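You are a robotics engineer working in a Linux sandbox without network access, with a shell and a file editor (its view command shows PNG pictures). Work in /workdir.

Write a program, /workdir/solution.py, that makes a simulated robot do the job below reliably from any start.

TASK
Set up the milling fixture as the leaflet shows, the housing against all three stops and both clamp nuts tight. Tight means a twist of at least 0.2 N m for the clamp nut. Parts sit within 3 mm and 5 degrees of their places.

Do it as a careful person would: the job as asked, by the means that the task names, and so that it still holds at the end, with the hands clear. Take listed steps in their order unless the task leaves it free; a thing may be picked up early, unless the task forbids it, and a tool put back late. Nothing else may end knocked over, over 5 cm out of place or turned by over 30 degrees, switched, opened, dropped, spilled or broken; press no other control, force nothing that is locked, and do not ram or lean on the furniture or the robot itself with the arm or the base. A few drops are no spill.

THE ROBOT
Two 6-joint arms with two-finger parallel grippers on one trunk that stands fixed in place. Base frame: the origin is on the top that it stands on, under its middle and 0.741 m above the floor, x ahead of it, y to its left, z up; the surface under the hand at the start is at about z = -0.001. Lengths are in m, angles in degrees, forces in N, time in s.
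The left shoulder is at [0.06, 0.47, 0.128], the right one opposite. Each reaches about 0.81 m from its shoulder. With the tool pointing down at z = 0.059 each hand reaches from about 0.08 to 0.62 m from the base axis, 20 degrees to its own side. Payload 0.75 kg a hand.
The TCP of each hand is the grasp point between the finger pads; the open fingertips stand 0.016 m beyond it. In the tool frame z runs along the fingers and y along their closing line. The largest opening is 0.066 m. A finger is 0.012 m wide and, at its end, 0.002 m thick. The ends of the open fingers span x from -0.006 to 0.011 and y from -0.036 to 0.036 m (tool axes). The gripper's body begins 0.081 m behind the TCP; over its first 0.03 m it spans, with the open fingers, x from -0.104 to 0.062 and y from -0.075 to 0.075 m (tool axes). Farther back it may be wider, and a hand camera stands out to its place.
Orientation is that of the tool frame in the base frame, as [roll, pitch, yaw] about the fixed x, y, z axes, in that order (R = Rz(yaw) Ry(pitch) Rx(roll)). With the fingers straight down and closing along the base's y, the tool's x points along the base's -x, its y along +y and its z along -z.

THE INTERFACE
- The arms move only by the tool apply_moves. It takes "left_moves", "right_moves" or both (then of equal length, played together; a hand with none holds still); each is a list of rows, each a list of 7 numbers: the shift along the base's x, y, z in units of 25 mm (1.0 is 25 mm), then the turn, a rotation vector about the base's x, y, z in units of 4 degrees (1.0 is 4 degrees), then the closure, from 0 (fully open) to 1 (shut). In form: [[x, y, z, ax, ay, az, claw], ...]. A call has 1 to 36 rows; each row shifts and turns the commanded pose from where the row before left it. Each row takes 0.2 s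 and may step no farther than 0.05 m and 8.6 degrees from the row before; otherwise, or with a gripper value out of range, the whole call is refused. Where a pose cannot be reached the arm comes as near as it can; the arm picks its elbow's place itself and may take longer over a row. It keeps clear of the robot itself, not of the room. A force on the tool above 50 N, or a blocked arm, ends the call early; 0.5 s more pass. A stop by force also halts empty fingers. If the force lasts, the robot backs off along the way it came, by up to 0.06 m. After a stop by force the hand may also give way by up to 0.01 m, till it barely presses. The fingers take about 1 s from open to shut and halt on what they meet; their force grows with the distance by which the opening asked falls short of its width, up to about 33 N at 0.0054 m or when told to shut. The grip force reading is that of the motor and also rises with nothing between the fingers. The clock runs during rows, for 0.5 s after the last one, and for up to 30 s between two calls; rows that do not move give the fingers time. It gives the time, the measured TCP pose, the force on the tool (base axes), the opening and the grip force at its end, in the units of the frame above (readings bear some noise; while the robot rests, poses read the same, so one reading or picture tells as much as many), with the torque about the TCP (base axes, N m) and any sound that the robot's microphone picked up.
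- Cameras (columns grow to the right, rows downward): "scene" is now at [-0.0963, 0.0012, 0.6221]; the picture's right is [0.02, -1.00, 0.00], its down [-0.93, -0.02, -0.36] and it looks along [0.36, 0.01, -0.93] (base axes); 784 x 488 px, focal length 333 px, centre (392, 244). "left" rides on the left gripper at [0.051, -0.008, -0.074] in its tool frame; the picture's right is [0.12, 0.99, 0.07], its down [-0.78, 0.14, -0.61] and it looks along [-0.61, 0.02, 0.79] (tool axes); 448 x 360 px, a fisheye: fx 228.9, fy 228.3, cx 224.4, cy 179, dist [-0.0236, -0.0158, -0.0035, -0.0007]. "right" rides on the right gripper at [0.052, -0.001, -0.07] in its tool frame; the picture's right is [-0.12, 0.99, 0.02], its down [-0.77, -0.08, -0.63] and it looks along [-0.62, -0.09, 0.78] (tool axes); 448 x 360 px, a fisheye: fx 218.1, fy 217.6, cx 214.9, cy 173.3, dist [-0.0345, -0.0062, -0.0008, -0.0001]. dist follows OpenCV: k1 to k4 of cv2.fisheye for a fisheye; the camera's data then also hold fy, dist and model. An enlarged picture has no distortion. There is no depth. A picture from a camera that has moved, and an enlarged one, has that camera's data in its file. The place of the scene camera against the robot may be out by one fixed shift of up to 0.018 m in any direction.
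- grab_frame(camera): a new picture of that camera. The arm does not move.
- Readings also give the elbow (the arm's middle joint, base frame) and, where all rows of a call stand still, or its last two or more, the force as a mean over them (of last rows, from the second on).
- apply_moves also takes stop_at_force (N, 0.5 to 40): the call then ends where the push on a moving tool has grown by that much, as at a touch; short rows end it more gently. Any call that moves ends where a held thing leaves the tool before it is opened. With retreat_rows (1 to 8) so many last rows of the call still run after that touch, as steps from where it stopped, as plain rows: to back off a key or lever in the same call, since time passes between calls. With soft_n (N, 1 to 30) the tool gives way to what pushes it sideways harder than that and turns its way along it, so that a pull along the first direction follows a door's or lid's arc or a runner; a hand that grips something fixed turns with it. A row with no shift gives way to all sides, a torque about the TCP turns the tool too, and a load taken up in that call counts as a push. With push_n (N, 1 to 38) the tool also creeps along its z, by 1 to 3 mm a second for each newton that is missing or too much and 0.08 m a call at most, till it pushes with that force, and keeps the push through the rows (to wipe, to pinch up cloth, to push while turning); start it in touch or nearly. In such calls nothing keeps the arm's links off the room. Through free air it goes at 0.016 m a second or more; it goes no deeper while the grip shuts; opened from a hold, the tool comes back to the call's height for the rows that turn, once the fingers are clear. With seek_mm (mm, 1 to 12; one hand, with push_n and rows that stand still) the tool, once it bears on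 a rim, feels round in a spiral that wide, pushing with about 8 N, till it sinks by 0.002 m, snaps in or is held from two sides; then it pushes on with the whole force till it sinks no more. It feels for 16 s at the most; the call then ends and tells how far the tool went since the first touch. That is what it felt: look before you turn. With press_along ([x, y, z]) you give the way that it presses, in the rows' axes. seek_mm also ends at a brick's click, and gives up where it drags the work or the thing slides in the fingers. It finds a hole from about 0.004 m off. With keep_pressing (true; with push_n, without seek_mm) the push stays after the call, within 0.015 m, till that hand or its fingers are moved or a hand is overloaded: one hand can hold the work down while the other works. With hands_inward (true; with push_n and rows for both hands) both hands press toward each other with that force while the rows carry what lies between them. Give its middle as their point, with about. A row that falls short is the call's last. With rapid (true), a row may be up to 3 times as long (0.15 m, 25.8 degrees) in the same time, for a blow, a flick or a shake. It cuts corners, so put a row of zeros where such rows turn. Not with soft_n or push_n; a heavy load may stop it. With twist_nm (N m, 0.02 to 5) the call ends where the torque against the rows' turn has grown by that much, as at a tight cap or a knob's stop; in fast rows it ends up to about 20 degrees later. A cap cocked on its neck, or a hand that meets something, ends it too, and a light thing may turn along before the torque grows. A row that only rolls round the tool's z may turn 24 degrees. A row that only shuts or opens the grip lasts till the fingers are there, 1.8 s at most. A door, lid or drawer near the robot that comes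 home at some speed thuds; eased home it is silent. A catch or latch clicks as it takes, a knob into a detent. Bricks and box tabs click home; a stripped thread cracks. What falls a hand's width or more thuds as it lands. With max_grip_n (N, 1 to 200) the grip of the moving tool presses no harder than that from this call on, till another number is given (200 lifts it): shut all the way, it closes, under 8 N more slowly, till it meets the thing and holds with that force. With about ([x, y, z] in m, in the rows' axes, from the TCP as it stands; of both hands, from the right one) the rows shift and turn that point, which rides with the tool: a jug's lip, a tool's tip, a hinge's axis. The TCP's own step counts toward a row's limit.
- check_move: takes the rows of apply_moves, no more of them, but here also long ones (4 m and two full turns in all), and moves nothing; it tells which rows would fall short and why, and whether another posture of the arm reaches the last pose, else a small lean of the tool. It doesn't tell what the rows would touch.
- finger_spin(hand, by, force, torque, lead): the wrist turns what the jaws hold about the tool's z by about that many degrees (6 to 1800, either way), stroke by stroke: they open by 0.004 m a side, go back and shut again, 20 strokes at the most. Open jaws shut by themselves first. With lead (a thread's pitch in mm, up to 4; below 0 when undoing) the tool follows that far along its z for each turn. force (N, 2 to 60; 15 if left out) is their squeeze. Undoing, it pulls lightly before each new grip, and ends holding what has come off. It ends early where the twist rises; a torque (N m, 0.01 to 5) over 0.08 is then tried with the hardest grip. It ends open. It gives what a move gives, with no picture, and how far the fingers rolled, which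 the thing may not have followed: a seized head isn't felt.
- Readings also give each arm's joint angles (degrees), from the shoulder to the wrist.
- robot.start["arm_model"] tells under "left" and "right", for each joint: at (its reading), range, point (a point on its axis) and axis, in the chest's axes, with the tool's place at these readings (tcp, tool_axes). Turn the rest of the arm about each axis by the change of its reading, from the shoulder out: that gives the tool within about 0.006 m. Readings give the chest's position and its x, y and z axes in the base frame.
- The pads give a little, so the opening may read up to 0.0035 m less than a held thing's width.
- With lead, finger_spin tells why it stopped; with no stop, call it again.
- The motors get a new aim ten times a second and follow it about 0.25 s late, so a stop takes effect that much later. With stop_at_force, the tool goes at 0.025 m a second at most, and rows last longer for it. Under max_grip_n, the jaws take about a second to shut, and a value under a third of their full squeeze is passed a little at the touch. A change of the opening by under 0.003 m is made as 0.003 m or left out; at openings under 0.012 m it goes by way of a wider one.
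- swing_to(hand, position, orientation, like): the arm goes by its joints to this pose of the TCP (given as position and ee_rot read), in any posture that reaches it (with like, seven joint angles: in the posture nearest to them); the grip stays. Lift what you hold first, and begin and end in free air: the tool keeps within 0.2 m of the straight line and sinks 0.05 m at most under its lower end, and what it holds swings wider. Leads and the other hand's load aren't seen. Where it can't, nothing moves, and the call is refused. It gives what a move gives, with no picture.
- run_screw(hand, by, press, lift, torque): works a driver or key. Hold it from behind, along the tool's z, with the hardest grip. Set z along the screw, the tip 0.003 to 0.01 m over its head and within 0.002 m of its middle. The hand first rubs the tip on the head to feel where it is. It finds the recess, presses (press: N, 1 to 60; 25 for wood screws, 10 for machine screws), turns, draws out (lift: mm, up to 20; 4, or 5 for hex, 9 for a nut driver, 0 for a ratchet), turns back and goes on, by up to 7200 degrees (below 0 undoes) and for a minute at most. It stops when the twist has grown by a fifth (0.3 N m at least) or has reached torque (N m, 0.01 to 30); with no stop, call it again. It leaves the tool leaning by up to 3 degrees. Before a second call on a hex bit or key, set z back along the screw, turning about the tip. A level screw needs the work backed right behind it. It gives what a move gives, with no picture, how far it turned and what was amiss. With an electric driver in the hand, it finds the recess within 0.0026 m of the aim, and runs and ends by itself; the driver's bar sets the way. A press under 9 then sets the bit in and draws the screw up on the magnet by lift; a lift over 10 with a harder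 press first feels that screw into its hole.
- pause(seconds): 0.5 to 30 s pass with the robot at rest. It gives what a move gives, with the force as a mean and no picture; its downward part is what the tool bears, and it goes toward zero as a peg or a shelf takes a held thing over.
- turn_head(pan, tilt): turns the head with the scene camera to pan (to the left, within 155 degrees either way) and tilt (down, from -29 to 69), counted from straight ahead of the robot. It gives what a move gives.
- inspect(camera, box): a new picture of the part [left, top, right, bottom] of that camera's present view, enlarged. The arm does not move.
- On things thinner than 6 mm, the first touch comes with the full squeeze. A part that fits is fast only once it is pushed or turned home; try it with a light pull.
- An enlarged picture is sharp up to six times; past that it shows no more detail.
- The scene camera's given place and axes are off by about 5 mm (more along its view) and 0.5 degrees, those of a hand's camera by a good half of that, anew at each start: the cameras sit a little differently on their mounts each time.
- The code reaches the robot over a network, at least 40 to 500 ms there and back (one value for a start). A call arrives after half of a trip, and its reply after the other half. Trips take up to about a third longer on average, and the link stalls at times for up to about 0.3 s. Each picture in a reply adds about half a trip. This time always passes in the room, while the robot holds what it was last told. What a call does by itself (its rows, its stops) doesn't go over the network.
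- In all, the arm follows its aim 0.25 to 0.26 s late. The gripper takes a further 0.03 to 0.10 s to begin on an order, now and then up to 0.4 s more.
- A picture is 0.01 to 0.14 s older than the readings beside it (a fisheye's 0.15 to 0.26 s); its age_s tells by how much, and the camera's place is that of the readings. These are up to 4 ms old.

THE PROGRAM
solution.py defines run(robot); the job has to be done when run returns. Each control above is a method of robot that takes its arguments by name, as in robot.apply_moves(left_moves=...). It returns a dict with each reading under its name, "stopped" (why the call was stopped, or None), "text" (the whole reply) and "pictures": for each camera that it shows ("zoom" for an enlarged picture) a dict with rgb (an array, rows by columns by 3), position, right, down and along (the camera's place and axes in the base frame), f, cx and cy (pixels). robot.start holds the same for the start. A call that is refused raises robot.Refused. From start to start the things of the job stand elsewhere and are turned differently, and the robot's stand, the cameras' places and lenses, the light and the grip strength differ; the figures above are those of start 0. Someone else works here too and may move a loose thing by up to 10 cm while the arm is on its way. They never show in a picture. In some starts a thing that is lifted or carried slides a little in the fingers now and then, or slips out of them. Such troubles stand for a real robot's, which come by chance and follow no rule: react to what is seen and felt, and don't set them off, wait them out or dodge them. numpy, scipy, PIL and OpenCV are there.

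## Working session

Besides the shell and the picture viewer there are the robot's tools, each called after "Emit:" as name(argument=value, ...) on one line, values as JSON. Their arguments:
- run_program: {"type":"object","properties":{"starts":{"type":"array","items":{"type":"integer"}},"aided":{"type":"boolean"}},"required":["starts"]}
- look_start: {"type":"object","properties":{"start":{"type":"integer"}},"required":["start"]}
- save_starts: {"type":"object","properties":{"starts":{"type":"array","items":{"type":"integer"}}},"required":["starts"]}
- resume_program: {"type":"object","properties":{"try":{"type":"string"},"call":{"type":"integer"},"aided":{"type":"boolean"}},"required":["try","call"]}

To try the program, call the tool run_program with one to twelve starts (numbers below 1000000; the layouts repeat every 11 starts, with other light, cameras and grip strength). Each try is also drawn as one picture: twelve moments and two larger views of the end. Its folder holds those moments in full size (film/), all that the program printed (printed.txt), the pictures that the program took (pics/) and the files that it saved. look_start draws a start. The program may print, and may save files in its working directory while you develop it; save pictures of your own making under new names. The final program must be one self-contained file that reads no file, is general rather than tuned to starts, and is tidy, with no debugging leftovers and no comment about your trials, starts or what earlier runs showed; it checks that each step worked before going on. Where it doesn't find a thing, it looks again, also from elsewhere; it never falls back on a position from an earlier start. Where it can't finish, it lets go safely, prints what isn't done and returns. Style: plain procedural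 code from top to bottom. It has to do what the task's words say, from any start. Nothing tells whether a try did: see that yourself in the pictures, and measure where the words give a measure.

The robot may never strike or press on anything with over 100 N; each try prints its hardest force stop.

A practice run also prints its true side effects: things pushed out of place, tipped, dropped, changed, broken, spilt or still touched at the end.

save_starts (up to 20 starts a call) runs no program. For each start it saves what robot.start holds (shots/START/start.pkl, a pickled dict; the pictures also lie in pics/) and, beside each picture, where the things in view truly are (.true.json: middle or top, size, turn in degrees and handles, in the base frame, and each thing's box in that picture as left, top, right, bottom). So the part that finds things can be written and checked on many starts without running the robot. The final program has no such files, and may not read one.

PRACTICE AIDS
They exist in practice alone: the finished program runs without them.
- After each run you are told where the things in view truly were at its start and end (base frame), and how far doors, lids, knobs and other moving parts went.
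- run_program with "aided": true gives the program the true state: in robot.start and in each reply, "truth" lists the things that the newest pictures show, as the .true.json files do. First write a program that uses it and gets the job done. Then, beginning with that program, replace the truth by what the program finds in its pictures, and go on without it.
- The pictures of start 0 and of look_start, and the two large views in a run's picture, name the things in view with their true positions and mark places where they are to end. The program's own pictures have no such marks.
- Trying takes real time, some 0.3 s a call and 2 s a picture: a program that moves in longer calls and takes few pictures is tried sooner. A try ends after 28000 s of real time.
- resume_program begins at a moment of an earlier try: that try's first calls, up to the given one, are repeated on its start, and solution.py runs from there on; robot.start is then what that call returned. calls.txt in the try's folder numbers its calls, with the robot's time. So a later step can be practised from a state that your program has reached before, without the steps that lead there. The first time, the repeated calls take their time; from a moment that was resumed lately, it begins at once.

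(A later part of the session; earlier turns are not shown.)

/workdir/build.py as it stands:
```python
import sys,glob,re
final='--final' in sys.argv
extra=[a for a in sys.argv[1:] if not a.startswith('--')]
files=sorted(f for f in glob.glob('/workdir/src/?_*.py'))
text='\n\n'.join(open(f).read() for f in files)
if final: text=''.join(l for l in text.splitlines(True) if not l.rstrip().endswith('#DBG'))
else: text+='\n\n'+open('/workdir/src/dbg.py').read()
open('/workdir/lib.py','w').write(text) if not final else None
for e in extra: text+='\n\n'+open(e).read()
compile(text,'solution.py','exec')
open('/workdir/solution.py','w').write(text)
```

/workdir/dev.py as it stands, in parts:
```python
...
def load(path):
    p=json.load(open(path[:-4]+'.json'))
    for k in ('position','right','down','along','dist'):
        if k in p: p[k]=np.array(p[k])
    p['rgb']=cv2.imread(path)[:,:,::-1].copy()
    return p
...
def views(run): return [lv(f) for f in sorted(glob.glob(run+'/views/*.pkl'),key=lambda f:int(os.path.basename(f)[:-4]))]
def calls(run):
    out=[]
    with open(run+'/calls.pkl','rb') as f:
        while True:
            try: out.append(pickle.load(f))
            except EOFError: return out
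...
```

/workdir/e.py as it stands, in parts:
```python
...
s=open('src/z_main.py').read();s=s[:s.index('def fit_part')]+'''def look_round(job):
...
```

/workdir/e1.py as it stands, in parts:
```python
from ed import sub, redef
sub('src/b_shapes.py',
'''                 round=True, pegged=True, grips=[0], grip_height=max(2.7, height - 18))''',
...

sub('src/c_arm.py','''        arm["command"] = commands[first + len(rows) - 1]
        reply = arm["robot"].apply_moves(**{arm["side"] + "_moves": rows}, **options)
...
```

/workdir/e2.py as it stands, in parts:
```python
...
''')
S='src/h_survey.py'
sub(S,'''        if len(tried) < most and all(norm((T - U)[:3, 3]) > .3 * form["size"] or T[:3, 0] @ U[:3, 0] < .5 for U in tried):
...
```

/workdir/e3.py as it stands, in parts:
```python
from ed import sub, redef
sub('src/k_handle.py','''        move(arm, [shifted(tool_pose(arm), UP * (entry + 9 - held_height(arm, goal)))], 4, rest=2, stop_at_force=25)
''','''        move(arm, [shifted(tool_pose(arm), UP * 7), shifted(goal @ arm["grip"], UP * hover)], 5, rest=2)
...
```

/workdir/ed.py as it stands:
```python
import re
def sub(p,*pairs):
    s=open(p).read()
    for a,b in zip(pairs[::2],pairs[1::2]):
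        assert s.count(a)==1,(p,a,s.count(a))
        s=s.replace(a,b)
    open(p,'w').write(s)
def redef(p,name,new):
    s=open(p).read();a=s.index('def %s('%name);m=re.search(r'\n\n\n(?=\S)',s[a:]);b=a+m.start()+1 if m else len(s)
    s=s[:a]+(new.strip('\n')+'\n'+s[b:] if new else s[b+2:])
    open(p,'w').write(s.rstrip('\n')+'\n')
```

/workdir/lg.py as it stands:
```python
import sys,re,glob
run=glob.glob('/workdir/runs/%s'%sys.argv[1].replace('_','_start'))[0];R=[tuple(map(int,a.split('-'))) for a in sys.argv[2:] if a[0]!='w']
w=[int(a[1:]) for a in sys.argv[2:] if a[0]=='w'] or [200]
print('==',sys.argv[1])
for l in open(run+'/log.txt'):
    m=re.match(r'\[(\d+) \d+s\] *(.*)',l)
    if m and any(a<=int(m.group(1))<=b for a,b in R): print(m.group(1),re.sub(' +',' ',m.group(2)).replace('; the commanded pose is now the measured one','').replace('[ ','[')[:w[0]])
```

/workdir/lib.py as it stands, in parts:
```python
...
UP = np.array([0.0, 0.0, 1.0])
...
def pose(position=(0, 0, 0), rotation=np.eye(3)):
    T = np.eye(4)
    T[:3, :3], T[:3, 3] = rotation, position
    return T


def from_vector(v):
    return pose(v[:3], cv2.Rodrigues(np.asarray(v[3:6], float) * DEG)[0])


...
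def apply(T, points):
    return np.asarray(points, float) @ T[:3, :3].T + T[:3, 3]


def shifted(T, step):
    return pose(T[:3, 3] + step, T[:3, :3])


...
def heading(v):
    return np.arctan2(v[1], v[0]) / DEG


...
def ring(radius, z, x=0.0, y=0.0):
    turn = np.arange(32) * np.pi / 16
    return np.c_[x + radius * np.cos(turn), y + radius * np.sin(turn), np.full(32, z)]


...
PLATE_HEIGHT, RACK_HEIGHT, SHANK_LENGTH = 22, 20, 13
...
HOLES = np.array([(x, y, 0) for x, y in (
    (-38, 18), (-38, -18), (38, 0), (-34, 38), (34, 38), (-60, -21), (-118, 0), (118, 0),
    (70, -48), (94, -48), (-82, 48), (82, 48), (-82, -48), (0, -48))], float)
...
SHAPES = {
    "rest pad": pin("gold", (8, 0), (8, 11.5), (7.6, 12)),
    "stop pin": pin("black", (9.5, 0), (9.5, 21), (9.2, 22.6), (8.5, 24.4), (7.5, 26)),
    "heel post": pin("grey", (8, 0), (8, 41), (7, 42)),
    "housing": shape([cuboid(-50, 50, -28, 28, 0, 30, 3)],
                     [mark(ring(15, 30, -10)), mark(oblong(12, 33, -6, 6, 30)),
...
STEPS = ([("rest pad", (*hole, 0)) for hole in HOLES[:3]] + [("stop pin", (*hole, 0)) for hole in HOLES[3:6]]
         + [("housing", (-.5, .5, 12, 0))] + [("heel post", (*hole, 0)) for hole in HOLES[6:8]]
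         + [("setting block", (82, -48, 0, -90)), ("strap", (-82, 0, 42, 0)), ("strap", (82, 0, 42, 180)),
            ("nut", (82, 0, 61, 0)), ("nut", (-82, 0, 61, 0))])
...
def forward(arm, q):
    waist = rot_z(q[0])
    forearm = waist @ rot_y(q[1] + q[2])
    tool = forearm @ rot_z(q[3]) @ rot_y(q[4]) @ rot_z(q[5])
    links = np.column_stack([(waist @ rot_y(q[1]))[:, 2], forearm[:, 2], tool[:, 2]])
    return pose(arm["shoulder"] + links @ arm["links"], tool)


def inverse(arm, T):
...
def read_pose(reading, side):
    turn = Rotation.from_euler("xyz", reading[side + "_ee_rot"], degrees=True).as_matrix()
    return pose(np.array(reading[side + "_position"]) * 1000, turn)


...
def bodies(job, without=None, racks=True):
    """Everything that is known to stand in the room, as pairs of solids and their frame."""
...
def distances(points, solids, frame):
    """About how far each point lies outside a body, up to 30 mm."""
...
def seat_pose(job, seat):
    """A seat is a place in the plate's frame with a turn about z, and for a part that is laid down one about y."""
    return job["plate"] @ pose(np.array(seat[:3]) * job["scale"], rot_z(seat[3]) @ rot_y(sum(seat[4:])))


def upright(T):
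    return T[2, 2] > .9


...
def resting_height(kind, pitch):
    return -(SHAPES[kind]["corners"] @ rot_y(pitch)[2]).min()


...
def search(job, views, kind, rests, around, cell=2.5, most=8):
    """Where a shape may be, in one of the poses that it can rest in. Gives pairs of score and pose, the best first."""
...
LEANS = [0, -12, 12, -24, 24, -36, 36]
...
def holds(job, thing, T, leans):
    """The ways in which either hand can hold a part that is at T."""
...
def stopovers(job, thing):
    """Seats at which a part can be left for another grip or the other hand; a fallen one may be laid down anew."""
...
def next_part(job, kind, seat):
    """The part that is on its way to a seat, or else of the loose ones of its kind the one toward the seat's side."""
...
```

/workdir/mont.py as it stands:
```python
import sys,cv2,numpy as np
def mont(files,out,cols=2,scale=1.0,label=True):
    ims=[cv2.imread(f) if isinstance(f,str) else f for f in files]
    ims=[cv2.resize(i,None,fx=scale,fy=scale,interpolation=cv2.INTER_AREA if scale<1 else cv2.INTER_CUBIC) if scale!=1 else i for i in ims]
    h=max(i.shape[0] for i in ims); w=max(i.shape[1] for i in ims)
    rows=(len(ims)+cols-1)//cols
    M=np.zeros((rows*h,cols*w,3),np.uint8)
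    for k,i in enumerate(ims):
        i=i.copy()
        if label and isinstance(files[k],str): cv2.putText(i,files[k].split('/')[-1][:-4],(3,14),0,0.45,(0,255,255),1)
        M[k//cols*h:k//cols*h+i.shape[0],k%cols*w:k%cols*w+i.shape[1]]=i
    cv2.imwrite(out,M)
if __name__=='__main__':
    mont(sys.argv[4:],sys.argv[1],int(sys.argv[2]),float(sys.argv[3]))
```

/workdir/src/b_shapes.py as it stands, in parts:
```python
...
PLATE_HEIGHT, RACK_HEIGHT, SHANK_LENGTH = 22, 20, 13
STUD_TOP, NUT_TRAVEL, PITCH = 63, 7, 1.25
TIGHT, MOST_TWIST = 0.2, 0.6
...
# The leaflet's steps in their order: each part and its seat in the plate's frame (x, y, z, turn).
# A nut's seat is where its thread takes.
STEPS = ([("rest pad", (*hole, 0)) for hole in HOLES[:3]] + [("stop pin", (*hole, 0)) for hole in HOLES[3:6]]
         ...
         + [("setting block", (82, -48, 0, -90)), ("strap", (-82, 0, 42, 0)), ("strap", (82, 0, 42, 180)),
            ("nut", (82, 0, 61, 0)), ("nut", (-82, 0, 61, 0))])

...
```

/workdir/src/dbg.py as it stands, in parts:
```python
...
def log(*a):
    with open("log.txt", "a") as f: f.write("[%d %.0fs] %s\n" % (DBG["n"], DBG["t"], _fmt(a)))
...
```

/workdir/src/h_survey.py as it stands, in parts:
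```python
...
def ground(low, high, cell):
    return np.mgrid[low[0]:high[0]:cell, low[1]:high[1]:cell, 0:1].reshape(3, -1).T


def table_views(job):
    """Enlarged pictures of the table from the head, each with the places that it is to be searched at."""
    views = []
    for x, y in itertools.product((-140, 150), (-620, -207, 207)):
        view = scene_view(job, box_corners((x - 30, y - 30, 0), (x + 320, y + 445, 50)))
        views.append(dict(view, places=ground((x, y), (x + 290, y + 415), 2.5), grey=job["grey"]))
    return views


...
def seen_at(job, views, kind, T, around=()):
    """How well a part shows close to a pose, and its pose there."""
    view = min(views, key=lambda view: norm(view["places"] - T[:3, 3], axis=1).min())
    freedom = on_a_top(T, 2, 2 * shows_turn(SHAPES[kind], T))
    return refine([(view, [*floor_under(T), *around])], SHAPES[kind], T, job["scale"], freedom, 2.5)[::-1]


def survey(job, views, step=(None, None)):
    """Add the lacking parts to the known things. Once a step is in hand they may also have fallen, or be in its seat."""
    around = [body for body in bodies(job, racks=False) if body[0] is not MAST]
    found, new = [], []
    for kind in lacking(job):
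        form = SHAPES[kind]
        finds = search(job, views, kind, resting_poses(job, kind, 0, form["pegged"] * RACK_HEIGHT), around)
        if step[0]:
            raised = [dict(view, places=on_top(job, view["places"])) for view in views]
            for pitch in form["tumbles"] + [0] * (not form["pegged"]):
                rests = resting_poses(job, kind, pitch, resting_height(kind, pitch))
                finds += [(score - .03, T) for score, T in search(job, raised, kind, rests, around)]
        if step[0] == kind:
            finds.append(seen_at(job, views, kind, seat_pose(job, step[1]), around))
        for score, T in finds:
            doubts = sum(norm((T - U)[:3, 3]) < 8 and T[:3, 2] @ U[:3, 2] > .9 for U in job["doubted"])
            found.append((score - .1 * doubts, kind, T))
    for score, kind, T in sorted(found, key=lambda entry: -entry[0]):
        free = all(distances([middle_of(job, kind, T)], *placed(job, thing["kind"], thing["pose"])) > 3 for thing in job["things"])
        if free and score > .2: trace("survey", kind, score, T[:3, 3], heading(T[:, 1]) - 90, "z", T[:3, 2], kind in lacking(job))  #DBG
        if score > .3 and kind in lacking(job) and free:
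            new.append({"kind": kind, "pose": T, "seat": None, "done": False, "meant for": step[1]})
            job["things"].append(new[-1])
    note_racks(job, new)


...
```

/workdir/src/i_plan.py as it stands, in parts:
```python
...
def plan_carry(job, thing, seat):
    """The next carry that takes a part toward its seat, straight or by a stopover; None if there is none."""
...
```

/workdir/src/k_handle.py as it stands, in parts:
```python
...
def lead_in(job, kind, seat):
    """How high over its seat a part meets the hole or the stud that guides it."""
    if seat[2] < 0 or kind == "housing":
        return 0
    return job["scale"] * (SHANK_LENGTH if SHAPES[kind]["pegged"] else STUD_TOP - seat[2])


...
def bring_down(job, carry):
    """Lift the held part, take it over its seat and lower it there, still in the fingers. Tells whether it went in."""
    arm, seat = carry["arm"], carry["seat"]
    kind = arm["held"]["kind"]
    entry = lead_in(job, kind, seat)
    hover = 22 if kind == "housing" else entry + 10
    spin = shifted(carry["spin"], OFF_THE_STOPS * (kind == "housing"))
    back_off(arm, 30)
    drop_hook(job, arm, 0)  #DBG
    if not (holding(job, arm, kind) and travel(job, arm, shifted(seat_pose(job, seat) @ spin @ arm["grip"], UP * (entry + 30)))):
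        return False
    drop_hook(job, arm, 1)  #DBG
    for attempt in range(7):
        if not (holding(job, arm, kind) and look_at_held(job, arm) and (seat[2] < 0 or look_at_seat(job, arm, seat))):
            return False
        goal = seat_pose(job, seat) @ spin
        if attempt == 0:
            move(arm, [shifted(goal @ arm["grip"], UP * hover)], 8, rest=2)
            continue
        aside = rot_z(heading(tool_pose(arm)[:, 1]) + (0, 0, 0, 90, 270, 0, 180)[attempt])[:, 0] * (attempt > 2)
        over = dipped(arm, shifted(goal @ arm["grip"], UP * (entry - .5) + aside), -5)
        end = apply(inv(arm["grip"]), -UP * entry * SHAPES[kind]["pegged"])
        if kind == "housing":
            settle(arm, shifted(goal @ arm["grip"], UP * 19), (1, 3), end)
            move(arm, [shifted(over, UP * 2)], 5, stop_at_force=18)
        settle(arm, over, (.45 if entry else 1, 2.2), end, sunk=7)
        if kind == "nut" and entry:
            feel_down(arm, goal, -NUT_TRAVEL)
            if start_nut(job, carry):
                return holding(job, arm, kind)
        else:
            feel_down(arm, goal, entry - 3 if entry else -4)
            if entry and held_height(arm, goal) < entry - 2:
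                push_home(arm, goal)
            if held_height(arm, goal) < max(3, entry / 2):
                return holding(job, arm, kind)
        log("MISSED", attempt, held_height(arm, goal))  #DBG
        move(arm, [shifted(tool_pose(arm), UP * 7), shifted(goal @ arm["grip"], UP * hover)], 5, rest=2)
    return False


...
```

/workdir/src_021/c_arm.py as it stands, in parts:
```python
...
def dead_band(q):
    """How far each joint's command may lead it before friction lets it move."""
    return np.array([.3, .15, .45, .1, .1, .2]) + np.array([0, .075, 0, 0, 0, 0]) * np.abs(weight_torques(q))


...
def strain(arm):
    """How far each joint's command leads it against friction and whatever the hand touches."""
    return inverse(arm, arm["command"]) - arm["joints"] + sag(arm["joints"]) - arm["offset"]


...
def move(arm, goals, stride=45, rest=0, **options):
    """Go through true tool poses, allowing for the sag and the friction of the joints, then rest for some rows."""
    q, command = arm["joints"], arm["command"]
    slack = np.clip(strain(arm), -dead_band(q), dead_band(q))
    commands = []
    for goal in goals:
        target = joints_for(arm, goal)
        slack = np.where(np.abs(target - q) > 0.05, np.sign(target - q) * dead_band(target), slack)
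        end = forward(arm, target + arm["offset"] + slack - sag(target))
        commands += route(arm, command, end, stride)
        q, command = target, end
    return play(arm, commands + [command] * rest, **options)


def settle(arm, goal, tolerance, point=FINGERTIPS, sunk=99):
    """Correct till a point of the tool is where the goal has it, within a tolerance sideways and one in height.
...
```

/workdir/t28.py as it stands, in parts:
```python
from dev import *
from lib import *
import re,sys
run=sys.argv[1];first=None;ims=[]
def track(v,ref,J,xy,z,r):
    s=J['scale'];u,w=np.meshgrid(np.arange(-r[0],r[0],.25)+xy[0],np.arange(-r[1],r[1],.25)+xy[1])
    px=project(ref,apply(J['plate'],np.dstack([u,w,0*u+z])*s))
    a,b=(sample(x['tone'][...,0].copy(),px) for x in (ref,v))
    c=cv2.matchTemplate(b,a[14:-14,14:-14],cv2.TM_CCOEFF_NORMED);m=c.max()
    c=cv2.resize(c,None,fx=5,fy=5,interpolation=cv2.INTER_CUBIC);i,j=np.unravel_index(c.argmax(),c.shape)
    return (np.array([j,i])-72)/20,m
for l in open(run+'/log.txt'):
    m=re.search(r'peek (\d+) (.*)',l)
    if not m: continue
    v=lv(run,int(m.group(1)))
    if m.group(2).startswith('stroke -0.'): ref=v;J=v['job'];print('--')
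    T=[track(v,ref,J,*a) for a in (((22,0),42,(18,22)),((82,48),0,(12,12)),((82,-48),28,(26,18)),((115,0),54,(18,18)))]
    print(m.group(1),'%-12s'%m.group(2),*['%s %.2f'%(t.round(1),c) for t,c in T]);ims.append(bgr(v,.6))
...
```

```bash
cd /workdir && for r in 027_start21 028_start22; do grep -h "gaps" runs/$r/log.txt | cut -c1-130 | tail -5; python3 t28.py runs/$r | awk '{printf "%s %s %s %s %s %s | ", $1,$2,$3,$4,$5,$6; if (NR%4==0) print ""}'; echo; done
```

```text
[759 1027s] after nut gaps 759 0.10(0.6)[0.7 0. ] -0.59(0.6)[ 0.7 -0.4] -0.19(0.7)[-0.1 -0.6] H [-0.9  0.6  0.2] 0.65 0.82
[996 1367s] after nut gaps 996 0.06(0.6)[ 0.8 -0.2] -0.45(0.7)[ 0.6 -0.3] -0.02(0.7)[-0.5 -0.5] H [-1.2  0.5  0.3] 0.63 0.82
[1002 1384s] END gaps 1002 -0.87(0.5)[ 0.7 -0.2] -0.33(0.6)[ 0.5 -0.4] -0.13(0.7)[-0.6 -0.6] H [-1.   0.8 -0.6] 0.53 0.82
[1022 1647s] LATE gaps 1022 -0.88(0.5)[ 0.8 -0.3] -0.41(0.6)[ 0.6 -0.4] -0.28(0.7)[-0.5 -0.6] H [-1.1  0.9 -0.5] 0.53 0.82
--      | 627 stroke -0.7 [0. 0.] 1.00 | 642 stroke -1.8 [0. 0.] 1.00 | 655 stroke -2.9 [0. 0.] 1.00 | 
669 stroke -4.0 [0. 0.] 1.00 | 682 stroke -5.1 [0. 0.] 1.00 | 696 stroke -6.2 [-0.2 -0. ] | 709 stroke -7.3 [-0.2 -0. ] | 
722 stroke -7.5 [-0.2 -0. ] | 736 bite 0.50 [-0.3 0. ] | 738 bite 0.37 [-0.3 0. ] | 740 bite 0.45 [-0.3 0. ] | 
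741 stroke -7.5 [-0.3 0. ] | 749 bite 0.41 [-0.3 0. ] | --      | 876 stroke -0.7 [0. 0.] 1.00 | 
890 stroke -1.8 [-0. 0.] 1.00 | 904 stroke -2.9 [-0.1 0. ] | 918 stroke -4.0 [-0.2 0. ] | 932 stroke -5.1 [-0.2 0. ] | 
945 stroke -6.2 [-0.3 0. ] | 958 stroke -7.3 [-0.3 0. ] | 971 stroke -7.5 [-0.3 0. ] | 982 bite 0.25 [-0.3 -0.1] 0.97 | 
984 bite 0.36 [-0.3 -0.2] 0.99 | 986 bite 0.47 [-0.4 -0.2] 0.99 | 988 bite 0.53 [-0.4 -0.2] 0.86 | 1005 pause [-0.3 -0.2] 0.99 [ | 
1007 pause [-0.3 -0.2] 0.99 [ | 1009 pause [-0.3 -0.2] 0.99 [ | 1011 pause [-0.3 -0.2] 0.99 [ | 1013 pause [-0.3 -0.2] 0.99 [ | 
1015 pause [-0.3 -0.2] 0.99 [ | 1017 pause [-0.3 -0.2] 0.99 [ | 1019 pause [-0.3 -0.2] 0.99 [ | 
[574 718s] after strap gaps 574 -0.04(0.6)[0.5 0.2] 0.16(0.5)[0.2 0.6] 0.27(0.7)[-0.4 -0.6] H [-0.7  0.8  0.2] 0.68 0.72
[752 995s] after nut gaps 752 -0.27(0.6)[ 0.3 -0.1] 0.04(0.5)[0.3 0.4] 0.19(0.7)[-0.1 -0.6] H [-0.5  0.7  0.2] 0.66 0.76
[991 1333s] after nut gaps 991 0.01(0.6)[ 0.2 -0.2] -0.44(0.5)[ 0.2 -0.3] 0.22(0.7)[-0.7 -0.6] H [-1.1  0.4  0.3] 0.67 0.76
[997 1350s] END gaps 997 0.01(0.6)[ 0.5 -0.2] -0.34(0.5)[ 0.4 -0.3] 0.23(0.7)[-0.5 -0.7] H [-0.8  0.4  0.2] 0.67 0.75
[1017 1612s] LATE gaps 1017 -0.05(0.6)[0.3 0. ] 0.14(0.6)[0.3 0.3] 0.30(0.7)[-0.6 -0.6] H [-0.8  0.6  0. ] 0.67 0.74
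--      | 640 stroke -0.6 [0. 0.] 1.00 | 654 stroke -1.6 [0.1 0. ] | 668 stroke -2.6 [0.1 0. ] | 
681 stroke -3.6 [0.1 0. ] | 696 stroke -4.6 [0.1 0. ] | 712 stroke -5.6 [0.1 0. ] | 725 stroke -6.6 [0.1 0. ] | 
735 bite 0.18 [0. 0.] 0.97 | 737 bite 0.26 [0. 0.] 0.99 | 739 bite 0.43 [0.1 0. ] | 741 bite 0.42 [0. 0.] 0.54 | 
743 bite 0.47 [0. 0.] 1.00 | --      | 873 stroke -0.6 [0. 0.] 1.00 | 887 stroke -1.6 [-0. 0.] 1.00 | 
900 stroke -2.6 [-0.1 0. ] | 913 stroke -3.6 [-0.1 0. ] | 926 stroke -4.6 [-0.1 0. ] | 941 stroke -5.6 [-0.1 0. ] | 
955 stroke -6.6 [-0.1 0. ] | 970 bite 0.30 [-0.1 -0.2] 0.99 | 972 bite 0.36 [-0.1 -0.3] 0.99 | 973 stroke -6.7 [-0.1 -0.3] 0.99 | 
981 bite 0.46 [-0. -0.4] 0.95 | 983 bite 0.47 [-0.1 -0.4] 0.97 | 1000 pause [-0.1 -0.4] 0.99 [ | 1002 pause [-0.1 -0.4] 0.99 [ | 
1004 pause [-0.1 -0.4] 0.99 [ | 1006 pause [-0.1 -0.4] 0.99 [ | 1008 pause [-0.1 -0.4] 0.99 [ | 1010 pause [-0.1 -0.4] 0.99 [ | 
1012 pause [-0.1 -0.4] 0.99 [ | 1014 pause [-0.1 -0.4] 0.99 [ | 
```

```bash
cd /workdir; python3 t28.py runs/028_start22 | sed -n '21,27p'; python3 lg.py 024_20 504-545 w170
```

```text
955 stroke -6.6  [-0.1  0. ] 1.00 [0.3 0. ] 0.27 [-0. -0.] 0.98 [-3.6 -3.6] 0.10
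970 bite 0.30    [-0.1 -0.2] 0.99 [ 0.3 -0.6] 0.73 [0. 0.] 0.98 [-3.6 -2.2] 0.23
972 bite 0.36    [-0.1 -0.3] 0.99 [-0.1 -0.4] 0.28 [-0. -0.] 0.98 [-3.6 -3.6] 0.02
973 stroke -6.7  [-0.1 -0.3] 0.99 [-0.2 -0.4] 0.28 [-0. -0.] 0.97 [-3.6 -3.6] 0.02
981 bite 0.46    [-0.  -0.4] 0.95 [ 1.4 -3.6] 0.25 [0. 0.] 0.95 [-3.6 -0.6] 0.06
983 bite 0.47    [-0.1 -0.4] 0.97 [3.6 0.8] 0.19 [-0.1 -0. ] 0.72 [ 3.6 -3.6] 0.47
1000 pause        [-0.1 -0.4] 0.99 [ 0.6 -0.6] 0.47 [0. 0.] 0.92 [-2.8  3.6] 0.42
== 024_20
504 look strap 0.69 [-0.21 0.17 -0.48] -0.37 
504 placed strap [-0.2 -0.18 -0.48] -0.37
504 checkpoint 504
506 plan strap [2.18 -312.17 -5.37] -> [82 0 42 180] ('right', 0, 0, 180) cost 5.56 [110. -6. 143. -2. 44. 4.] [76. 25. 92. -2. 65. 160.]
506 . travel (200, 0) 17.19 14
509 look strap 0.66 [0.15 -0.44 -0.24] 0.26 
511 look strap 0.71 [0. 0.3 -0.19] -0.09 
513 . settled 2 [0.44 -0.96] 1.09 tilt [0.26 -0.34 -0.22]
515 . settled 1 [-0.22 0.81] 0.26 tilt [0.08 -0.64 0.1 ]
516 gripped -0.29 [0.17 0.22 0.2 -0.08 0.64 -0.1 ] [0.4 -2.1 -0.1]
517 held 0.67 [0.15 -0.09 -0.01 0. -0.01 0.05] 
522 . held 0.71 0.71 [0.01 0.01 0.04 -0. -0.01 0.09] swung 0.71 [0.04 0.02 0.04 -0. -0.06 0.08] 
522 held 0.71 [0.01 0.01 0.04 -0. -0.01 0.09] 
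523 plate 0.75 [-0.06 -0.43 -0.3 ] 0.05 z 0.12
525 . held 0.71 0.71 [0. -0.01 -0.03 -0. 0.01 0.05] swung 0.71 [0.01 -0.01 -0.04 -0. 0. 0.06] 
525 held 0.71 [0. -0.01 -0.03 -0. 0.01 0.05] 
526 plate 0.80 [0.26 -0.25 -0.07] -0.04 z 0.05
529 . settled 3 [0.22 0.26] 0.07 tilt [-0.34 0.54 -0.26]
530 . feel [-0.63 1.11 19.19] 2.31 [-0.6 -2. -0.3]
531 . feel [0.67 -0.21 15.58] 1.73 [0.4 -1.9 -0.5]
532 . home [0.82 1.76 9.1 ] [-2. -3.7 19. ]
533 . home [0.9 1.85 8.98] [-1.7 -7.9 25.1]
534 . home [0.83 2.14 8.71] [-3.1 -10.7 29.2]
539 plate 0.68 [-0.28 0.2 -0.03] 0.06 z 0.02
540 look strap 0.26 [0.64 -2.28 0.03] 0.45 
540 TROUBLE strap [(False, 25.5), (False, 33.0)]
543 plate from the head 0.67 [0.1 0.16 0. ]
```

```bash
cd /workdir && cat > t29.py <<'E'
import sys,glob,re
kind=sys.argv[2]
for d in sorted(glob.glob('runs/%s_start*'%sys.argv[1])):
    cur=None;out=[]
    for l in open(d+'/log.txt'):
        l=re.sub(r'\s+',' ',l)
        m=re.search(r'\] plan (\D+?) \[',l)
        if m:
            if out: print(d[-2:],n,' '.join(out))
            cur=m.group(1);out=[];n=l.split()[0][1:]
        if cur==kind:
            m=re.search(r'\. (feel|home) \[(.*?)\].*\[(.*?)\]',l)
            if m: p=list(map(float,m.group(2).split()));out.append('%s(%.1f,%.1f,%.1f|%.0f)'%(m.group(1)[0],*p,float(m.group(3).split()[2])))
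            if 'MISSED' in l: out.append('MISS')
E
python3 t29.py 024 strap
```

```text
14 463 f(-0.6,-1.6,21.2|-0) f(-0.4,-1.0,17.4|-2) h(0.9,1.1,9.6|14) h(0.9,2.1,9.5|16) h(0.9,2.1,9.6|18)
14 506 f(-1.8,-1.6,18.2|-0) f(-1.0,-0.6,16.0|-2) h(-0.4,-0.0,-0.3|0)
15 505 f(1.3,-1.4,11.7|-1) h(1.6,1.3,9.1|13) h(1.6,1.4,9.2|14) h(1.6,1.5,9.3|18)
15 539 f(-0.3,0.1,16.0|1) h(-0.1,0.1,-0.2|2)
16 464 f(-1.1,-0.2,12.4|-3) h(-0.6,1.9,10.0|16) h(0.7,0.9,-1.4|12)
16 496 f(-0.5,0.3,19.0|-2) f(-0.5,-0.1,16.3|-2) h(-0.5,0.2,0.8|4)
17 455 f(-0.8,-1.5,13.3|-3) h(-0.1,0.4,-1.0|8)
17 485 f(0.9,-1.0,17.1|-2) h(1.1,1.1,10.5|17) h(1.1,1.2,10.6|25) h(1.1,1.4,10.4|29)
18 527 f(0.0,1.1,19.3|-1) f(-0.3,1.6,17.1|-1) h(-0.5,1.7,9.6|16) h(-0.4,1.8,9.6|18) h(-0.4,2.0,9.5|19)
18 626 f(0.2,-1.5,14.1|-0) h(0.6,-0.6,-0.3|5)
19 435 f(-0.7,-1.9,20.4|-2) f(0.0,-1.4,17.3|-1) h(-0.3,-0.1,1.9|-1) h(-0.3,0.6,0.1|2)
19 467 f(-1.3,-1.5,15.6|-1) h(-1.0,0.2,0.4|3)
20 468 f(-0.6,0.5,15.5|-2) h(-0.1,0.2,-0.3|2)
20 506 f(-0.6,1.1,19.2|-0) f(0.7,-0.2,15.6|-0) h(0.8,1.8,9.1|19) h(0.9,1.9,9.0|25) h(0.8,2.1,8.7|29)
21 443 f(0.7,0.0,21.4|-2) f(0.3,1.7,18.3|-1) h(0.1,1.1,-1.0|3)
21 474 f(0.1,-0.3,18.8|-1) h(-0.2,0.6,-1.1|6)
22 456 f(0.0,0.9,20.2|-0) f(-0.4,-0.0,14.6|-3) h(-0.2,0.4,-0.5|5)
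22 494 f(-0.7,-1.3,15.7|-1) h(-0.2,0.2,-0.0|7)
23 448 f(0.9,2.3,22.1|-1) f(1.1,-0.6,15.9|-2) h(1.0,2.0,9.9|11) h(0.9,2.1,10.0|14) h(1.0,2.2,10.1|17)
23 487 f(0.2,-0.5,18.0|-1) h(0.3,-0.3,-0.6|2)
24 500 f(0.5,-1.0,15.3|-0) h(0.4,0.3,-0.3|2)
24 533 f(-1.6,-1.5,13.9|-2) h(-0.7,-0.7,0.6|1)
```

```bash
cd /workdir && for k in "rest pad" "stop pin" "heel post" "setting block"; do python3 t29.py 024 "$k" > /tmp/o.txt; echo "$k: $(wc -l < /tmp/o.txt) total"; grep MISS /tmp/o.txt | sed 's/ h(.*//' | cut -c1-330; done
```

```text
rest pad: 33 total
18 76 f(2.0,-1.0,11.8|1) f(2.1,-1.2,11.7|3) f(2.1,-1.2,11.7|8) MISS f(0.3,1.4,12.1|6) f(-0.1,0.0,6.8|0)
20 108 f(-0.2,-1.9,11.2|7) f(-0.3,-1.9,11.2|10) MISS f(0.0,0.2,9.8|2) f(0.1,0.0,7.5|1)
21 142 f(-1.9,-2.4,15.5|-1) f(-2.1,-1.3,14.0|8) MISS f(1.4,-1.8,15.8|2) f(1.4,-1.0,13.0|0) f(0.2,-0.5,10.7|1)
22 145 f(0.4,-2.2,12.7|1) f(0.3,-2.1,12.7|6) MISS f(-1.1,0.7,11.9|1) f(-0.3,0.1,10.9|1) f(-0.6,0.1,6.2|1)
stop pin: 33 total
14 193 f(1.0,-2.0,12.6|2) f(1.0,-1.9,12.6|8) MISS f(-0.0,0.6,11.8|1) f(0.2,-0.4,8.8|-1)
14 239 f(-0.2,-1.7,12.5|0) f(-0.2,-1.7,12.5|5) MISS f(-0.5,0.5,9.2|-1)
17 189 f(-1.5,2.3,13.5|2) f(-1.5,1.4,13.1|6) MISS f(0.1,-0.2,10.5|1)
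18 197 f(2.0,-0.3,12.1|4) MISS f(-0.0,-0.2,12.6|2) f(0.1,-0.2,9.2|-1)
18 244 f(0.7,1.9,11.8|5) f(0.7,2.0,11.8|13) MISS f(-0.6,-1.6,11.8|4) f(-0.5,-1.3,11.7|12) MISS f(-1.1,-0.9,11.7|7) f(-1.1,-0.8,11.7|12) MISS f(0.3,-0.7,10.5|2) f(0.4,-0.1,7.6|0)
20 229 f(-0.0,1.8,12.0|3) f(0.2,1.1,11.9|5) MISS f(-0.8,-2.4,12.1|4) f(-1.0,-1.8,12.1|11) MISS f(-0.4,-0.0,7.5|0)
23 175 f(-1.4,-0.7,13.0|8) MISS f(0.1,0.1,11.3|3) f(0.3,0.2,8.1|-1)
24 185 f(-1.3,-1.4,12.4|8) MISS f(0.2,1.5,12.5|4) f(0.3,1.4,12.5|6) MISS f(-0.5,0.4,11.2|3) f(-0.0,-0.0,7.1|-0)
24 236 f(-0.6,-2.6,11.8|7) f(0.3,-0.6,11.7|11) MISS f(0.8,0.5,7.5|0)
heel post: 22 total
16 386 f(-1.0,0.8,12.4|1) f(-1.0,0.8,12.4|8) MISS f(0.2,-0.9,8.9|1)
18 425 f(0.7,2.6,12.1|7) f(0.6,2.7,12.0|16) MISS f(-2.2,-0.1,13.3|1) f(-2.5,-0.6,12.2|2) f(-1.8,0.5,12.2|7) MISS f(0.2,-0.7,10.5|4) f(-0.1,-1.6,6.7|-0)
22 370 f(-1.9,-0.0,12.5|5) f(-1.8,0.1,12.5|10) MISS f(0.5,0.2,10.4|-1) f(0.7,0.3,8.6|-1)
setting block: 11 total
15 464 f(1.2,0.6,11.8|3) f(1.2,0.7,11.8|6) MISS f(-0.4,0.3,8.6|-0)
```

```bash
cd /workdir && cat dev.py | head -40; cat > t30.py <<'E'
from dev import *
from lib import *
import glob,re,sys,pickle
R=[]
for d in sorted(glob.glob('runs/%s_start*'%sys.argv[1])):
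    J=pickle.load(open(sorted(glob.glob(d+'/ck*.pkl'))[0],'rb'));A={a['side']:a for a in J['arms']}
    C={c[0]:c for c in calls(d)}
    feels=[int(l.split()[0][1:]) for l in open(d+'/log.txt') if '. feel' in l]
    for n in feels:
        if n-1 in feels or n-2 not in C or n-1 not in C: continue
        side='left' if 'left_moves' in C[n][2] else 'right';a=A[side]
        if any(C[k][1]!='apply_moves' for k in (n-2,n-1)): continue
        q=[inverse(a,read_pose(C[k][3],side)) for k in (n-2,n-1,n)]
        dc=[]
        for k,qq in ((n-1,q[0]),(n,q[1])):
            T=forward(a,qq)
            for r in C[k][2][side+'_moves']: T=pose(T[:3,3]+np.array(r[:3])*25,from_vector(np.r_[0,0,0,np.array(r[3:6])*4])[:3,:3]@T[:3,:3])
            dc.append(inverse(a,T)-qq)
        R.append((q[1]-q[0],dc[0],q[2]-q[1],dc[1],q[1]))
R=np.array(R);print(len(R))
for j in range(6):
    s=np.sign(R[:,1,j])
    print(j,'moved sd %.3f mean %.3f'%(R[:,2,j].std(),R[:,2,j].mean()),'cmd sd %.3f mean %.3f'%(R[:,3,j].std(),R[:,3,j].mean()),'mean move along last cmd %.3f'%(R[:,2,j]*s).mean(), 'corr last move %.2f'%np.corrcoef(R[:,0,j],R[:,2,j])[0,1], np.percentile(R[:,2,j]*s,[5,25,50,75,95]))
E
python3 t30.py 024
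```

```text
import json,cv2,numpy as np,pickle,glob,os
from scipy.spatial.transform import Rotation as Ro
from mont import mont
np.set_printoptions(precision=2,suppress=True,linewidth=200)
def load(path):
    p=json.load(open(path[:-4]+'.json'))
    for k in ('position','right','down','along','dist'):
        if k in p: p[k]=np.array(p[k])
    p['rgb']=cv2.imread(path)[:,:,::-1].copy()
    return p
def lastrun(start=None):
    r=sorted(glob.glob('/workdir/runs/*_start%s'%('*' if start is None else start)),key=lambda s:int(os.path.basename(s).split('_')[0]))
    return r[-1]
def lv(run,n=None):
    d=pickle.load(open(run if n is None else '%s/views/%03d.pkl'%(run,n),'rb'))
    d['rgb']=cv2.imdecode(d.pop('png'),1); d['tone']=np.log(d['rgb'].astype('f4')+20)
    return d
def views(run): return [lv(f) for f in sorted(glob.glob(run+'/views/*.pkl'),key=lambda f:int(os.path.basename(f)[:-4]))]
def calls(run):
    out=[]
    with open(run+'/calls.pkl','rb') as f:
        while True:
            try: out.append(pickle.load(f))
            except EOFError: return out
def bgr(v,k=1):
    im=cv2.resize(v['rgb'][:,:,::-1],None,fx=k,fy=k,interpolation=cv2.INTER_CUBIC if k>=1 else cv2.INTER_AREA).copy()
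    cv2.putText(im,str(v.get('id','')),(3,14),0,0.5,(0,255,255),1); return im
def dots(im,uv,k=1,c=(0,255,0),r=1):
    for u,v in np.reshape(uv,(-1,2)):
        if abs(u)<5000 and abs(v)<5000: cv2.circle(im,(int(round(((u+.5)*k-.5)*16)),int(round(((v+.5)*k-.5)*16))),int(r*12),c,-1,cv2.LINE_AA,4)
    return im
def grid(v,o,eu,ev,ur,vr,size=500,step=5):
    import lib
    k=size/max(ur[1]-ur[0],vr[1]-vr[0])
    u,w=np.meshgrid(ur[0]+np.arange(int((ur[1]-ur[0])*k))/k,vr[1]-np.arange(int((vr[1]-vr[0])*k))/k)
    P=np.array(o)+u[...,None]*np.array(eu)+w[...,None]*np.array(ev)
    im=lib.sample(v['rgb'],lib.project(v,P))[:,:,::-1]; im=(255*(im/255.)**.7).astype('u1');g=im.copy()
    for a in range(int(np.ceil(ur[0]/step))*step,int(ur[1]),step):
        x=int(round((a-ur[0])*k));cv2.line(g,(x,0),(x,9999),(0,255,0),1)
        if a%(2*step)==0: cv2.putText(im,str(a),(x+1,12),0,.38,(0,0,255),1)
154
0 moved sd 0.091 mean 0.001 cmd sd 0.004 mean 0.000 mean move along last cmd 0.039 corr last move 0.37 [-0.07 -0.01  0.02  0.08  0.2 ]
1 moved sd 0.286 mean 0.681 cmd sd 0.653 mean 2.049 mean move along last cmd -0.276 corr last move 0.23 [-1.09 -0.75 -0.52  0.38  1.  ]
2 moved sd 0.309 mean 0.097 cmd sd 0.182 mean -0.199 mean move along last cmd 0.187 corr last move 0.42 [-0.18  0.04  0.17  0.34  0.6 ]
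3 moved sd 0.140 mean 0.005 cmd sd 0.012 mean -0.001 mean move along last cmd 0.049 corr last move 0.06 [-0.14 -0.04  0.03  0.13  0.28]
4 moved sd 0.304 mean -0.219 cmd sd 0.082 mean 0.085 mean move along last cmd 0.159 corr last move -0.02 [-0.42 -0.06  0.2   0.4   0.68]
5 moved sd 0.180 mean -0.021 cmd sd 0.015 mean 0.002 mean move along last cmd 0.091 corr last move 0.31 [-0.13  0.    0.08  0.17  0.39]
```

```bash
cd /workdir && python3 - <<'E'
from ed import *
sub('src/b_shapes.py','("nut", (82, 0, 61, 0)), ("nut", (-82, 0, 61, 0))','("nut", (-82, 0, 61, 0)), ("nut", (82, 0, 61, 0))',
 "# A nut's seat is where its thread takes.","# A nut's seat is where its thread takes; the one next to the side stop comes first, so as not to draw the housing off it.",
 'STUD_TOP, NUT_TRAVEL, PITCH = 63, 7, 1.25','STUD_TOP, STUD_SHOULDER, NUT_TRAVEL, PITCH = 63, 52.5, 7, 1.25')
sub('src/c_arm.py','''    q, command = arm["joints"], arm["command"]
    slack = np.clip(strain(arm), -dead_band(q), dead_band(q))
    commands = []
''','''    q, command, slack, commands = arm["joints"], arm["command"], np.zeros(6), []
''')
redef('src/k_handle.py','lead_in','''
def lead_ins(job, kind, seat):
    """How high over its seat a part comes level with what guides it, and how high the close fit begins."""
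    heights = {"housing": (14, 0), "strap": (STUD_TOP - seat[2], STUD_SHOULDER - seat[2]), "nut": (STUD_TOP - seat[2],) * 2}
    return np.array(heights.get(kind, (SHANK_LENGTH, SHANK_LENGTH))) * job["scale"] * (seat[2] >= 0)
''')
sub('src/k_handle.py','''    entry = lead_in(job, kind, seat)
    hover = 22 if kind == "housing" else entry + 10
''','''    guide, entry = lead_ins(job, kind, seat)
''','UP * (entry + 30)','UP * max(entry + 30, guide + 25)','''            move(arm, [shifted(goal @ arm["grip"], UP * hover)], 8, rest=2)''','''            move(arm, [shifted(goal @ arm["grip"], UP * (guide + 10))], 8, rest=2)''',
'''        if kind == "housing":
            settle(arm, shifted(goal @ arm["grip"], UP * 19), (1, 3), end)''','''        if guide > entry:
            settle(arm, shifted(goal @ arm["grip"], UP * (guide + 5)), (.8, 2.5), end)''',
'< max(3, entry / 2):','< 3.5:','UP * hover)], 5','UP * (guide + 10))], 5')
sub('src/h_survey.py','''        views.append(dict(view, places=ground((x, y), (x + 290, y + 415), 2.5), grey=job["grey"]))''',
'''        places = ground((x, y), (x + 290, y + 415), 2.5)
        beside_the_mast = (places[:, 0] > 50) | (np.abs(places[:, 1]) > 50)
        views.append(dict(view, places=places[beside_the_mast], grey=job["grey"]))''',
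'''        if step[0] == kind:
            finds.append(seen_at(job, views, kind, seat_pose(job, step[1]), around))''',
'''        if step[0] == kind:
            heights = {"strap": (0, 10), "nut": (0, -3, -6)}.get(kind, [0])
            finds += [seen_at(job, views, kind, shifted(seat_pose(job, step[1]), UP * z), around) for z in heights]''')
E
python3 build.py; python3 lg.py 024_24 592-640 w200 | head -30; grep -h "survey\|adjust" runs/024_start24/log.txt | tail -4
```

```text
== 024_24
592 look strap 0.64 [-0.51 0.55 -0.13] 0.07 
592 placed strap [-0.43 0.55 -0.34] 0.31
592 placed strap [-0.43 0.55 -0.34] 0.31
592 checkpoint 592
613 NO PLAN nut 120 7
613 TROUBLE nut [(False, 36.8), (False, 37.0)]
616 plate from the head 0.69 [-0.23 -0.23 0. ]
622 . survey nut 0.56 [34.36 147.04 -3.11] 0.00 z [0. 0. 1.] True
622 . survey nut 0.46 [149.84 49.73 70.54] -85.22 z [0.08 -1. 0. ] False
622 . survey nut 0.27 [98.65 72.79 17.7 ] 0.00 z [0. 0. 1.] False
622 . survey nut 0.27 [104.87 -2.7 17.7 ] 0.00 z [0. 0. 1.] False
622 . survey nut 0.24 [150.98 12.34 57.31] 0.00 z [0. 0. 1.] False
622 . survey nut 0.22 [358.3 239.9 -3.11] 0.00 z [0. 0. 1.] False
622 . survey nut 0.21 [-26.73 31.32 10.13] -238.10 z [-0.53 0.85 0. ] False
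622 . survey nut 0.20 [376.8 242.04 10.13] -22.92 z [0.92 -0.39 0. ] False
622 checkpoint 622
[1068 1166s]    . survey nut 0.30 [285.13 146.95  10.13] 69.22 z [0.35 0.93 0.  ] False
[1068 1166s]    . survey nut 0.28 [341.63 296.02  10.13] -81.43 z [ 0.15 -0.99  0.  ] False
[1068 1166s]    . survey nut 0.27 [359.75 298.84  10.13] -81.68 z [ 0.14 -0.99  0.  ] False
[1068 1166s]    . survey nut 0.26 [377.3  301.62  10.13] -82.99 z [ 0.12 -0.99  0.  ] False
```

```bash
cd /workdir && cat > t31.py <<'E'
from dev import *
import lib,sys
from lib import *
lib.log=lib.trace=lambda *a:print(*a)
def ck(run,n):
    J=pickle.load(open('runs/%s/ck%d.pkl'%(run,n),'rb'));return J
lib.in_reach=lambda j,h:True
if __name__=='__main__':
  J=ck('024_start24',592);print(J['plate'][:3,3],heading(J['plate'][:,0]),J['scale'])
  for t in J['things']:
    if t['kind'] in('nut','leaflet'): print(t['kind'],t['pose'][:3,3],heading(t['pose'][:,0]))
  for t in J['things']:
    if t['kind']=='nut':
        H=holds(J,t,t['pose'],LEANS);print({s:min([h['cost'] for h in H if h['manner'][0]==s and h['manner'][2]==0],default=None) for s in('left','right')})
  for st in stopovers(J,[t for t in J['things'] if t['kind']=='nut'][0]):
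        T=seat_pose(J,st);H=holds(J,[t for t in J['things'] if t['kind']=='nut'][0],T,LEANS);print(T[:3,3],{(s,l):np.round(min([h['cost'] for h in H if h['manner'][0]==s and (h['manner'][2]==0 or l)],default=-1),1) for s in('left','right') for l in (0,1)})
  t=[t for t in J['things'] if t['kind']=='nut'][0]
  for x in range(60,381,20):
    row=''
    for y in range(160,-161,-20):
        T=pose((x,y,J['table']))
        room=min(distances(ring(16,5)+T[:3,3],*b).min() for b in bodies(J))
        if room<0: row+='   #';continue
        H=holds(J,t,T,[0]);c=sum(min([h['cost'] for h in H if h['manner'][0]==s],default=np.inf) for s in('left','right'))
        row+='%4.0f'%c if c<999 else '   .'
    print(x,row)
E
python3 t31.py
```

```text
[155.4    0.98  17.7 ] -85.49279622567319 0.9455507410266863
leaflet [288.2   17.75  -3.11] -90.57624011286737
nut [  8.3  267.13  -3.11] 0.0
nut [ 34.33 147.07  -3.11] 0.0
{'left': np.float64(3.3835173497060507), 'right': None}
{'left': np.float64(3.38621685516179), 'right': None}
[140.   -0.   -3.1] {('left', 0): np.int64(-1), ('left', 1): np.int64(-1), ('right', 0): np.int64(-1), ('right', 1): np.int64(-1)}
[60.  -0.  -3.1] {('left', 0): np.int64(-1), ('left', 1): np.int64(-1), ('right', 0): np.int64(-1), ('right', 1): np.int64(-1)}
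[200.   -0.   -3.1] {('left', 0): np.int64(-1), ('left', 1): np.int64(-1), ('right', 0): np.int64(-1), ('right', 1): np.int64(-1)}
[160.  -20.   -3.1] {('left', 0): np.int64(-1), ('left', 1): np.int64(-1), ('right', 0): np.int64(-1), ('right', 1): np.int64(-1)}
60    #   #   .  16   .   .   .   #   #   #   .   .   .  13   .   .   .
80    .   #   #   #   #   #   #   #   #   #   #   #   #  22   .   .   .
100    #   #   #   #   #   #   #   #   #   #   #   #   #   #   #   #   .
120    #   #   #   #   #   #   #   #   #   #   #   #   #   #   #   #   .
140    #   #   #   #   #   #   #   #   #   #   #   #   #   #   #   #   .
160    .   #   #   #   #   #   #   #   #   #   #   #   #   #   #   #   .
180    .   #   #   #   #   #   #   #   #   #   #   #   #   #   #   #   .
200    .   #   #   #   #   #   #   #   #   #   #   #   #   #   #   #   .
220    .   #   #   #   #   #   #   #   #   #   #   #   #   #   #   #   .
240    .   .   .   .  12  10  11  13  15  16   #   #   #   #   #   .   .
260    .   .   .   .   .   9   8   8   8   9   9  10   .   .   .   .   .
280    #   #   #   #   #   #   #   #   #   #   #   #   #   #   #   #   #
300    #   #   #   #   #   #   #   #   #   #   #   #   #   #   #   #   #
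320    #   #   #   #   #   #   #   #   #   #   #   #   #   #   #   #   #
340    #   #   #   #   #   #   #   #   #   #   #   #   #   #   #   #   #
360    #   #   #   #   #   #   #   #   #   #   #   #   #   #   #   #   #
380    #   #   #   #   #   #   #   #   #   #   #   #   #   #   #   #   #
```

```bash
cd /workdir && python3 - <<'E'
from ed import *
redef('src/i_plan.py','stopovers','''
def free_spots(job, radius):
    """Places on the table between the arms that have room for a part, the handiest first, in the plate's frame."""
    spots = ground((60, -160), (380, 161), 12) + UP * (job["table"] + 5)
    rim = (spots[:, None] + np.r_[ring(radius, 0)[::2], [[0, 0, 0]]]).reshape(-1, 3)
    room = np.min([distances(rim, *body) for body in bodies(job)], axis=0).reshape(len(spots), -1).min(1)
    drawback = np.abs(spots[:, 1]) / 8 + np.abs(spots[:, 0] - 150) / 20 - room
    chosen = []
    for spot in spots[room > 0][np.argsort(drawback[room > 0])]:
        if len(chosen) < 6 and all(norm(spot - other) > 30 for other in chosen):
            chosen.append(spot)
    return [apply(inv(job["plate"]), spot)[:2] / job["scale"] for spot in chosen]


def stopovers(job, thing):
    """Seats at which a part can be left for another grip or the other hand; a fallen one may be laid down anew."""
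    kind, form = thing["kind"], SHAPES[thing["kind"]]
    spots = free_spots(job, form["size"] / 2)
    seats = [(*spot, -PLATE_HEIGHT, 0) for spot in spots]
    if form["pegged"]:
        seats = [(*hole, 0) for hole in HOLES[10:] if form["round"]]
    if not upright(thing["pose"]):
        seats += [(*spot, resting_height(kind, pitch) - PLATE_HEIGHT, yaw, pitch)
                  for spot in spots[:4] for yaw in range(0, 360, 30) for pitch in form["tumbles"] if pitch != 180]
    return [seat for seat in seats if all(other["seat"] != seat for other in job["things"])]
''')
E
python3 build.py; cat > t32.py <<'E'
from t31 import *
import re,time
for d in sorted(glob.glob('runs/024_start*')):
    n=None
    for l in open(d+'/log.txt'):
        if 'checkpoint' in l: n=int(l.split()[-1])
        if 'plan nut' in l or 'PLAN nut' in l: break
    J=ck(d[5:],n);t=next_part(J,'nut',STEPS[-1][1]);t0=time.time();print(d[-2:],end=' ')
    plan_carry(J,t,STEPS[-1][1])
    T=seat_pose(J,STEPS[-1][1]);H=holds(J,t,T,[0]);print('    left direct',sum(h['manner'][0]=='left' for h in H),np.round(min([h['cost'] for h in H if h['manner'][0]=='left'],default=-1),1),'%.0fs'%(time.time()-t0))
E
python3 t32.py | tr -s ' ' | cut -c1-175
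```

```text
14 plan nut [-42.74 82.62 -4.3 ] -> [ -6.09 121.58 -22. 0. ] ('left', 0, 12, 0) cost 10.790922307096743 [-110. 26. 103. 13. 43. 120.] [-60. 56. 52. -11. 79. -57.]
 left direct 0 -1 4s
15 plan nut [ 29.15 174.8 -0.33] -> [ 31.64 128.32 -22. 0. ] ('left', 0, 0, 0) cost 10.117629883474804 [-93. 15. 118. -6. 49. -4.] [-59. 56. 49. -6. 77. 59.]
 left direct 23 1.1 4s
16 plan nut [ 59.12 221.88 -4.67] -> [ -70.5 -120.63 -22. 0. ] ('left', 0, 0, 0) cost 10.72227574736026 [-89. 8. 128. -1. 44. -42.] [ -84. 33. 92. -1. 56. -105.]
 left direct 0 -1 4s
17 plan nut [ 71.31 114.62 0.74] -> [-24.45 122.48 -22. 0. ] ('left', 0, 0, 0) cost 9.431167483771432 [-86. 24. 105. -2. 53. -25.] [-58. 58. 46. -2. 78. -62.]
 left direct 0 -1 4s
18 plan nut [116.09 99.3 -4.79] -> [82 0 61 0] ('right', 0, 0, 0) cost 5.31994937229719 [ 84. 64. 35. 1. 81. -94.] [ 66. 11. 106. 1. 64. -52.]
 left direct 0 -1 1s
19 plan nut [ 17.5 168.37 -7.82] -> [ 20.14 119.62 -22. 0. ] ('left', 0, 0, 0) cost 9.288614671005833 [-96. 17. 117. -4. 47. 24.] [-58. 57. 50. -4. 75. -44.]
 left direct 6 2.7 4s
20 plan nut [-74.57 97.9 -5.37] -> [ 13.17 127.2 -22. 0. ] ('left', 0, 0, 0) cost 10.342035601094377 [-110. 30. 95. -1. 54. 73.] [-67. 51. 59. -1. 70. 3.]
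 left direct 0 -1 4s
21 plan nut [-46.17 178.12 -6.57] -> [ 22.48 120.07 -22. 0. ] ('left', 0, 0, 0) cost 9.002044583705707 [-110. 18. 115. -0. 45. -4.] [-62. 56. 52. -1. 72. -37.]
 left direct 0 -1 3s
22 plan nut [ 36.45 123.52 -1.36] -> [ 113.7 -129.28 -22. 0. ] ('left', 0, -12, 0) cost 11.037990246841915 [-98. 19. 114. 14. 38. -41.] [-88. 57. 49. 2. 62. 3.]
 left direct 0 -1 4s
23 plan nut [ 11.2 169.48 -8.33] -> [ 71.16 128.14 -22. 0. ] ('left', 0, 0, 0) cost 9.379107074685745 [-101. 18. 117. 4. 46. 5.] [-63. 57. 50. 4. 73. 50.]
 left direct 22 0.2 3s
24 plan nut [ 34.33 147.07 -3.11] -> [ 0.62 102.44 -22. 0. ] ('left', 0, 0, 0) cost 10.91042852928354 [-94. 19. 112. -3. 46. -34.] [-68. 46. 67. -3. 64. 107.]
 left direct 16 2.1 4s
```

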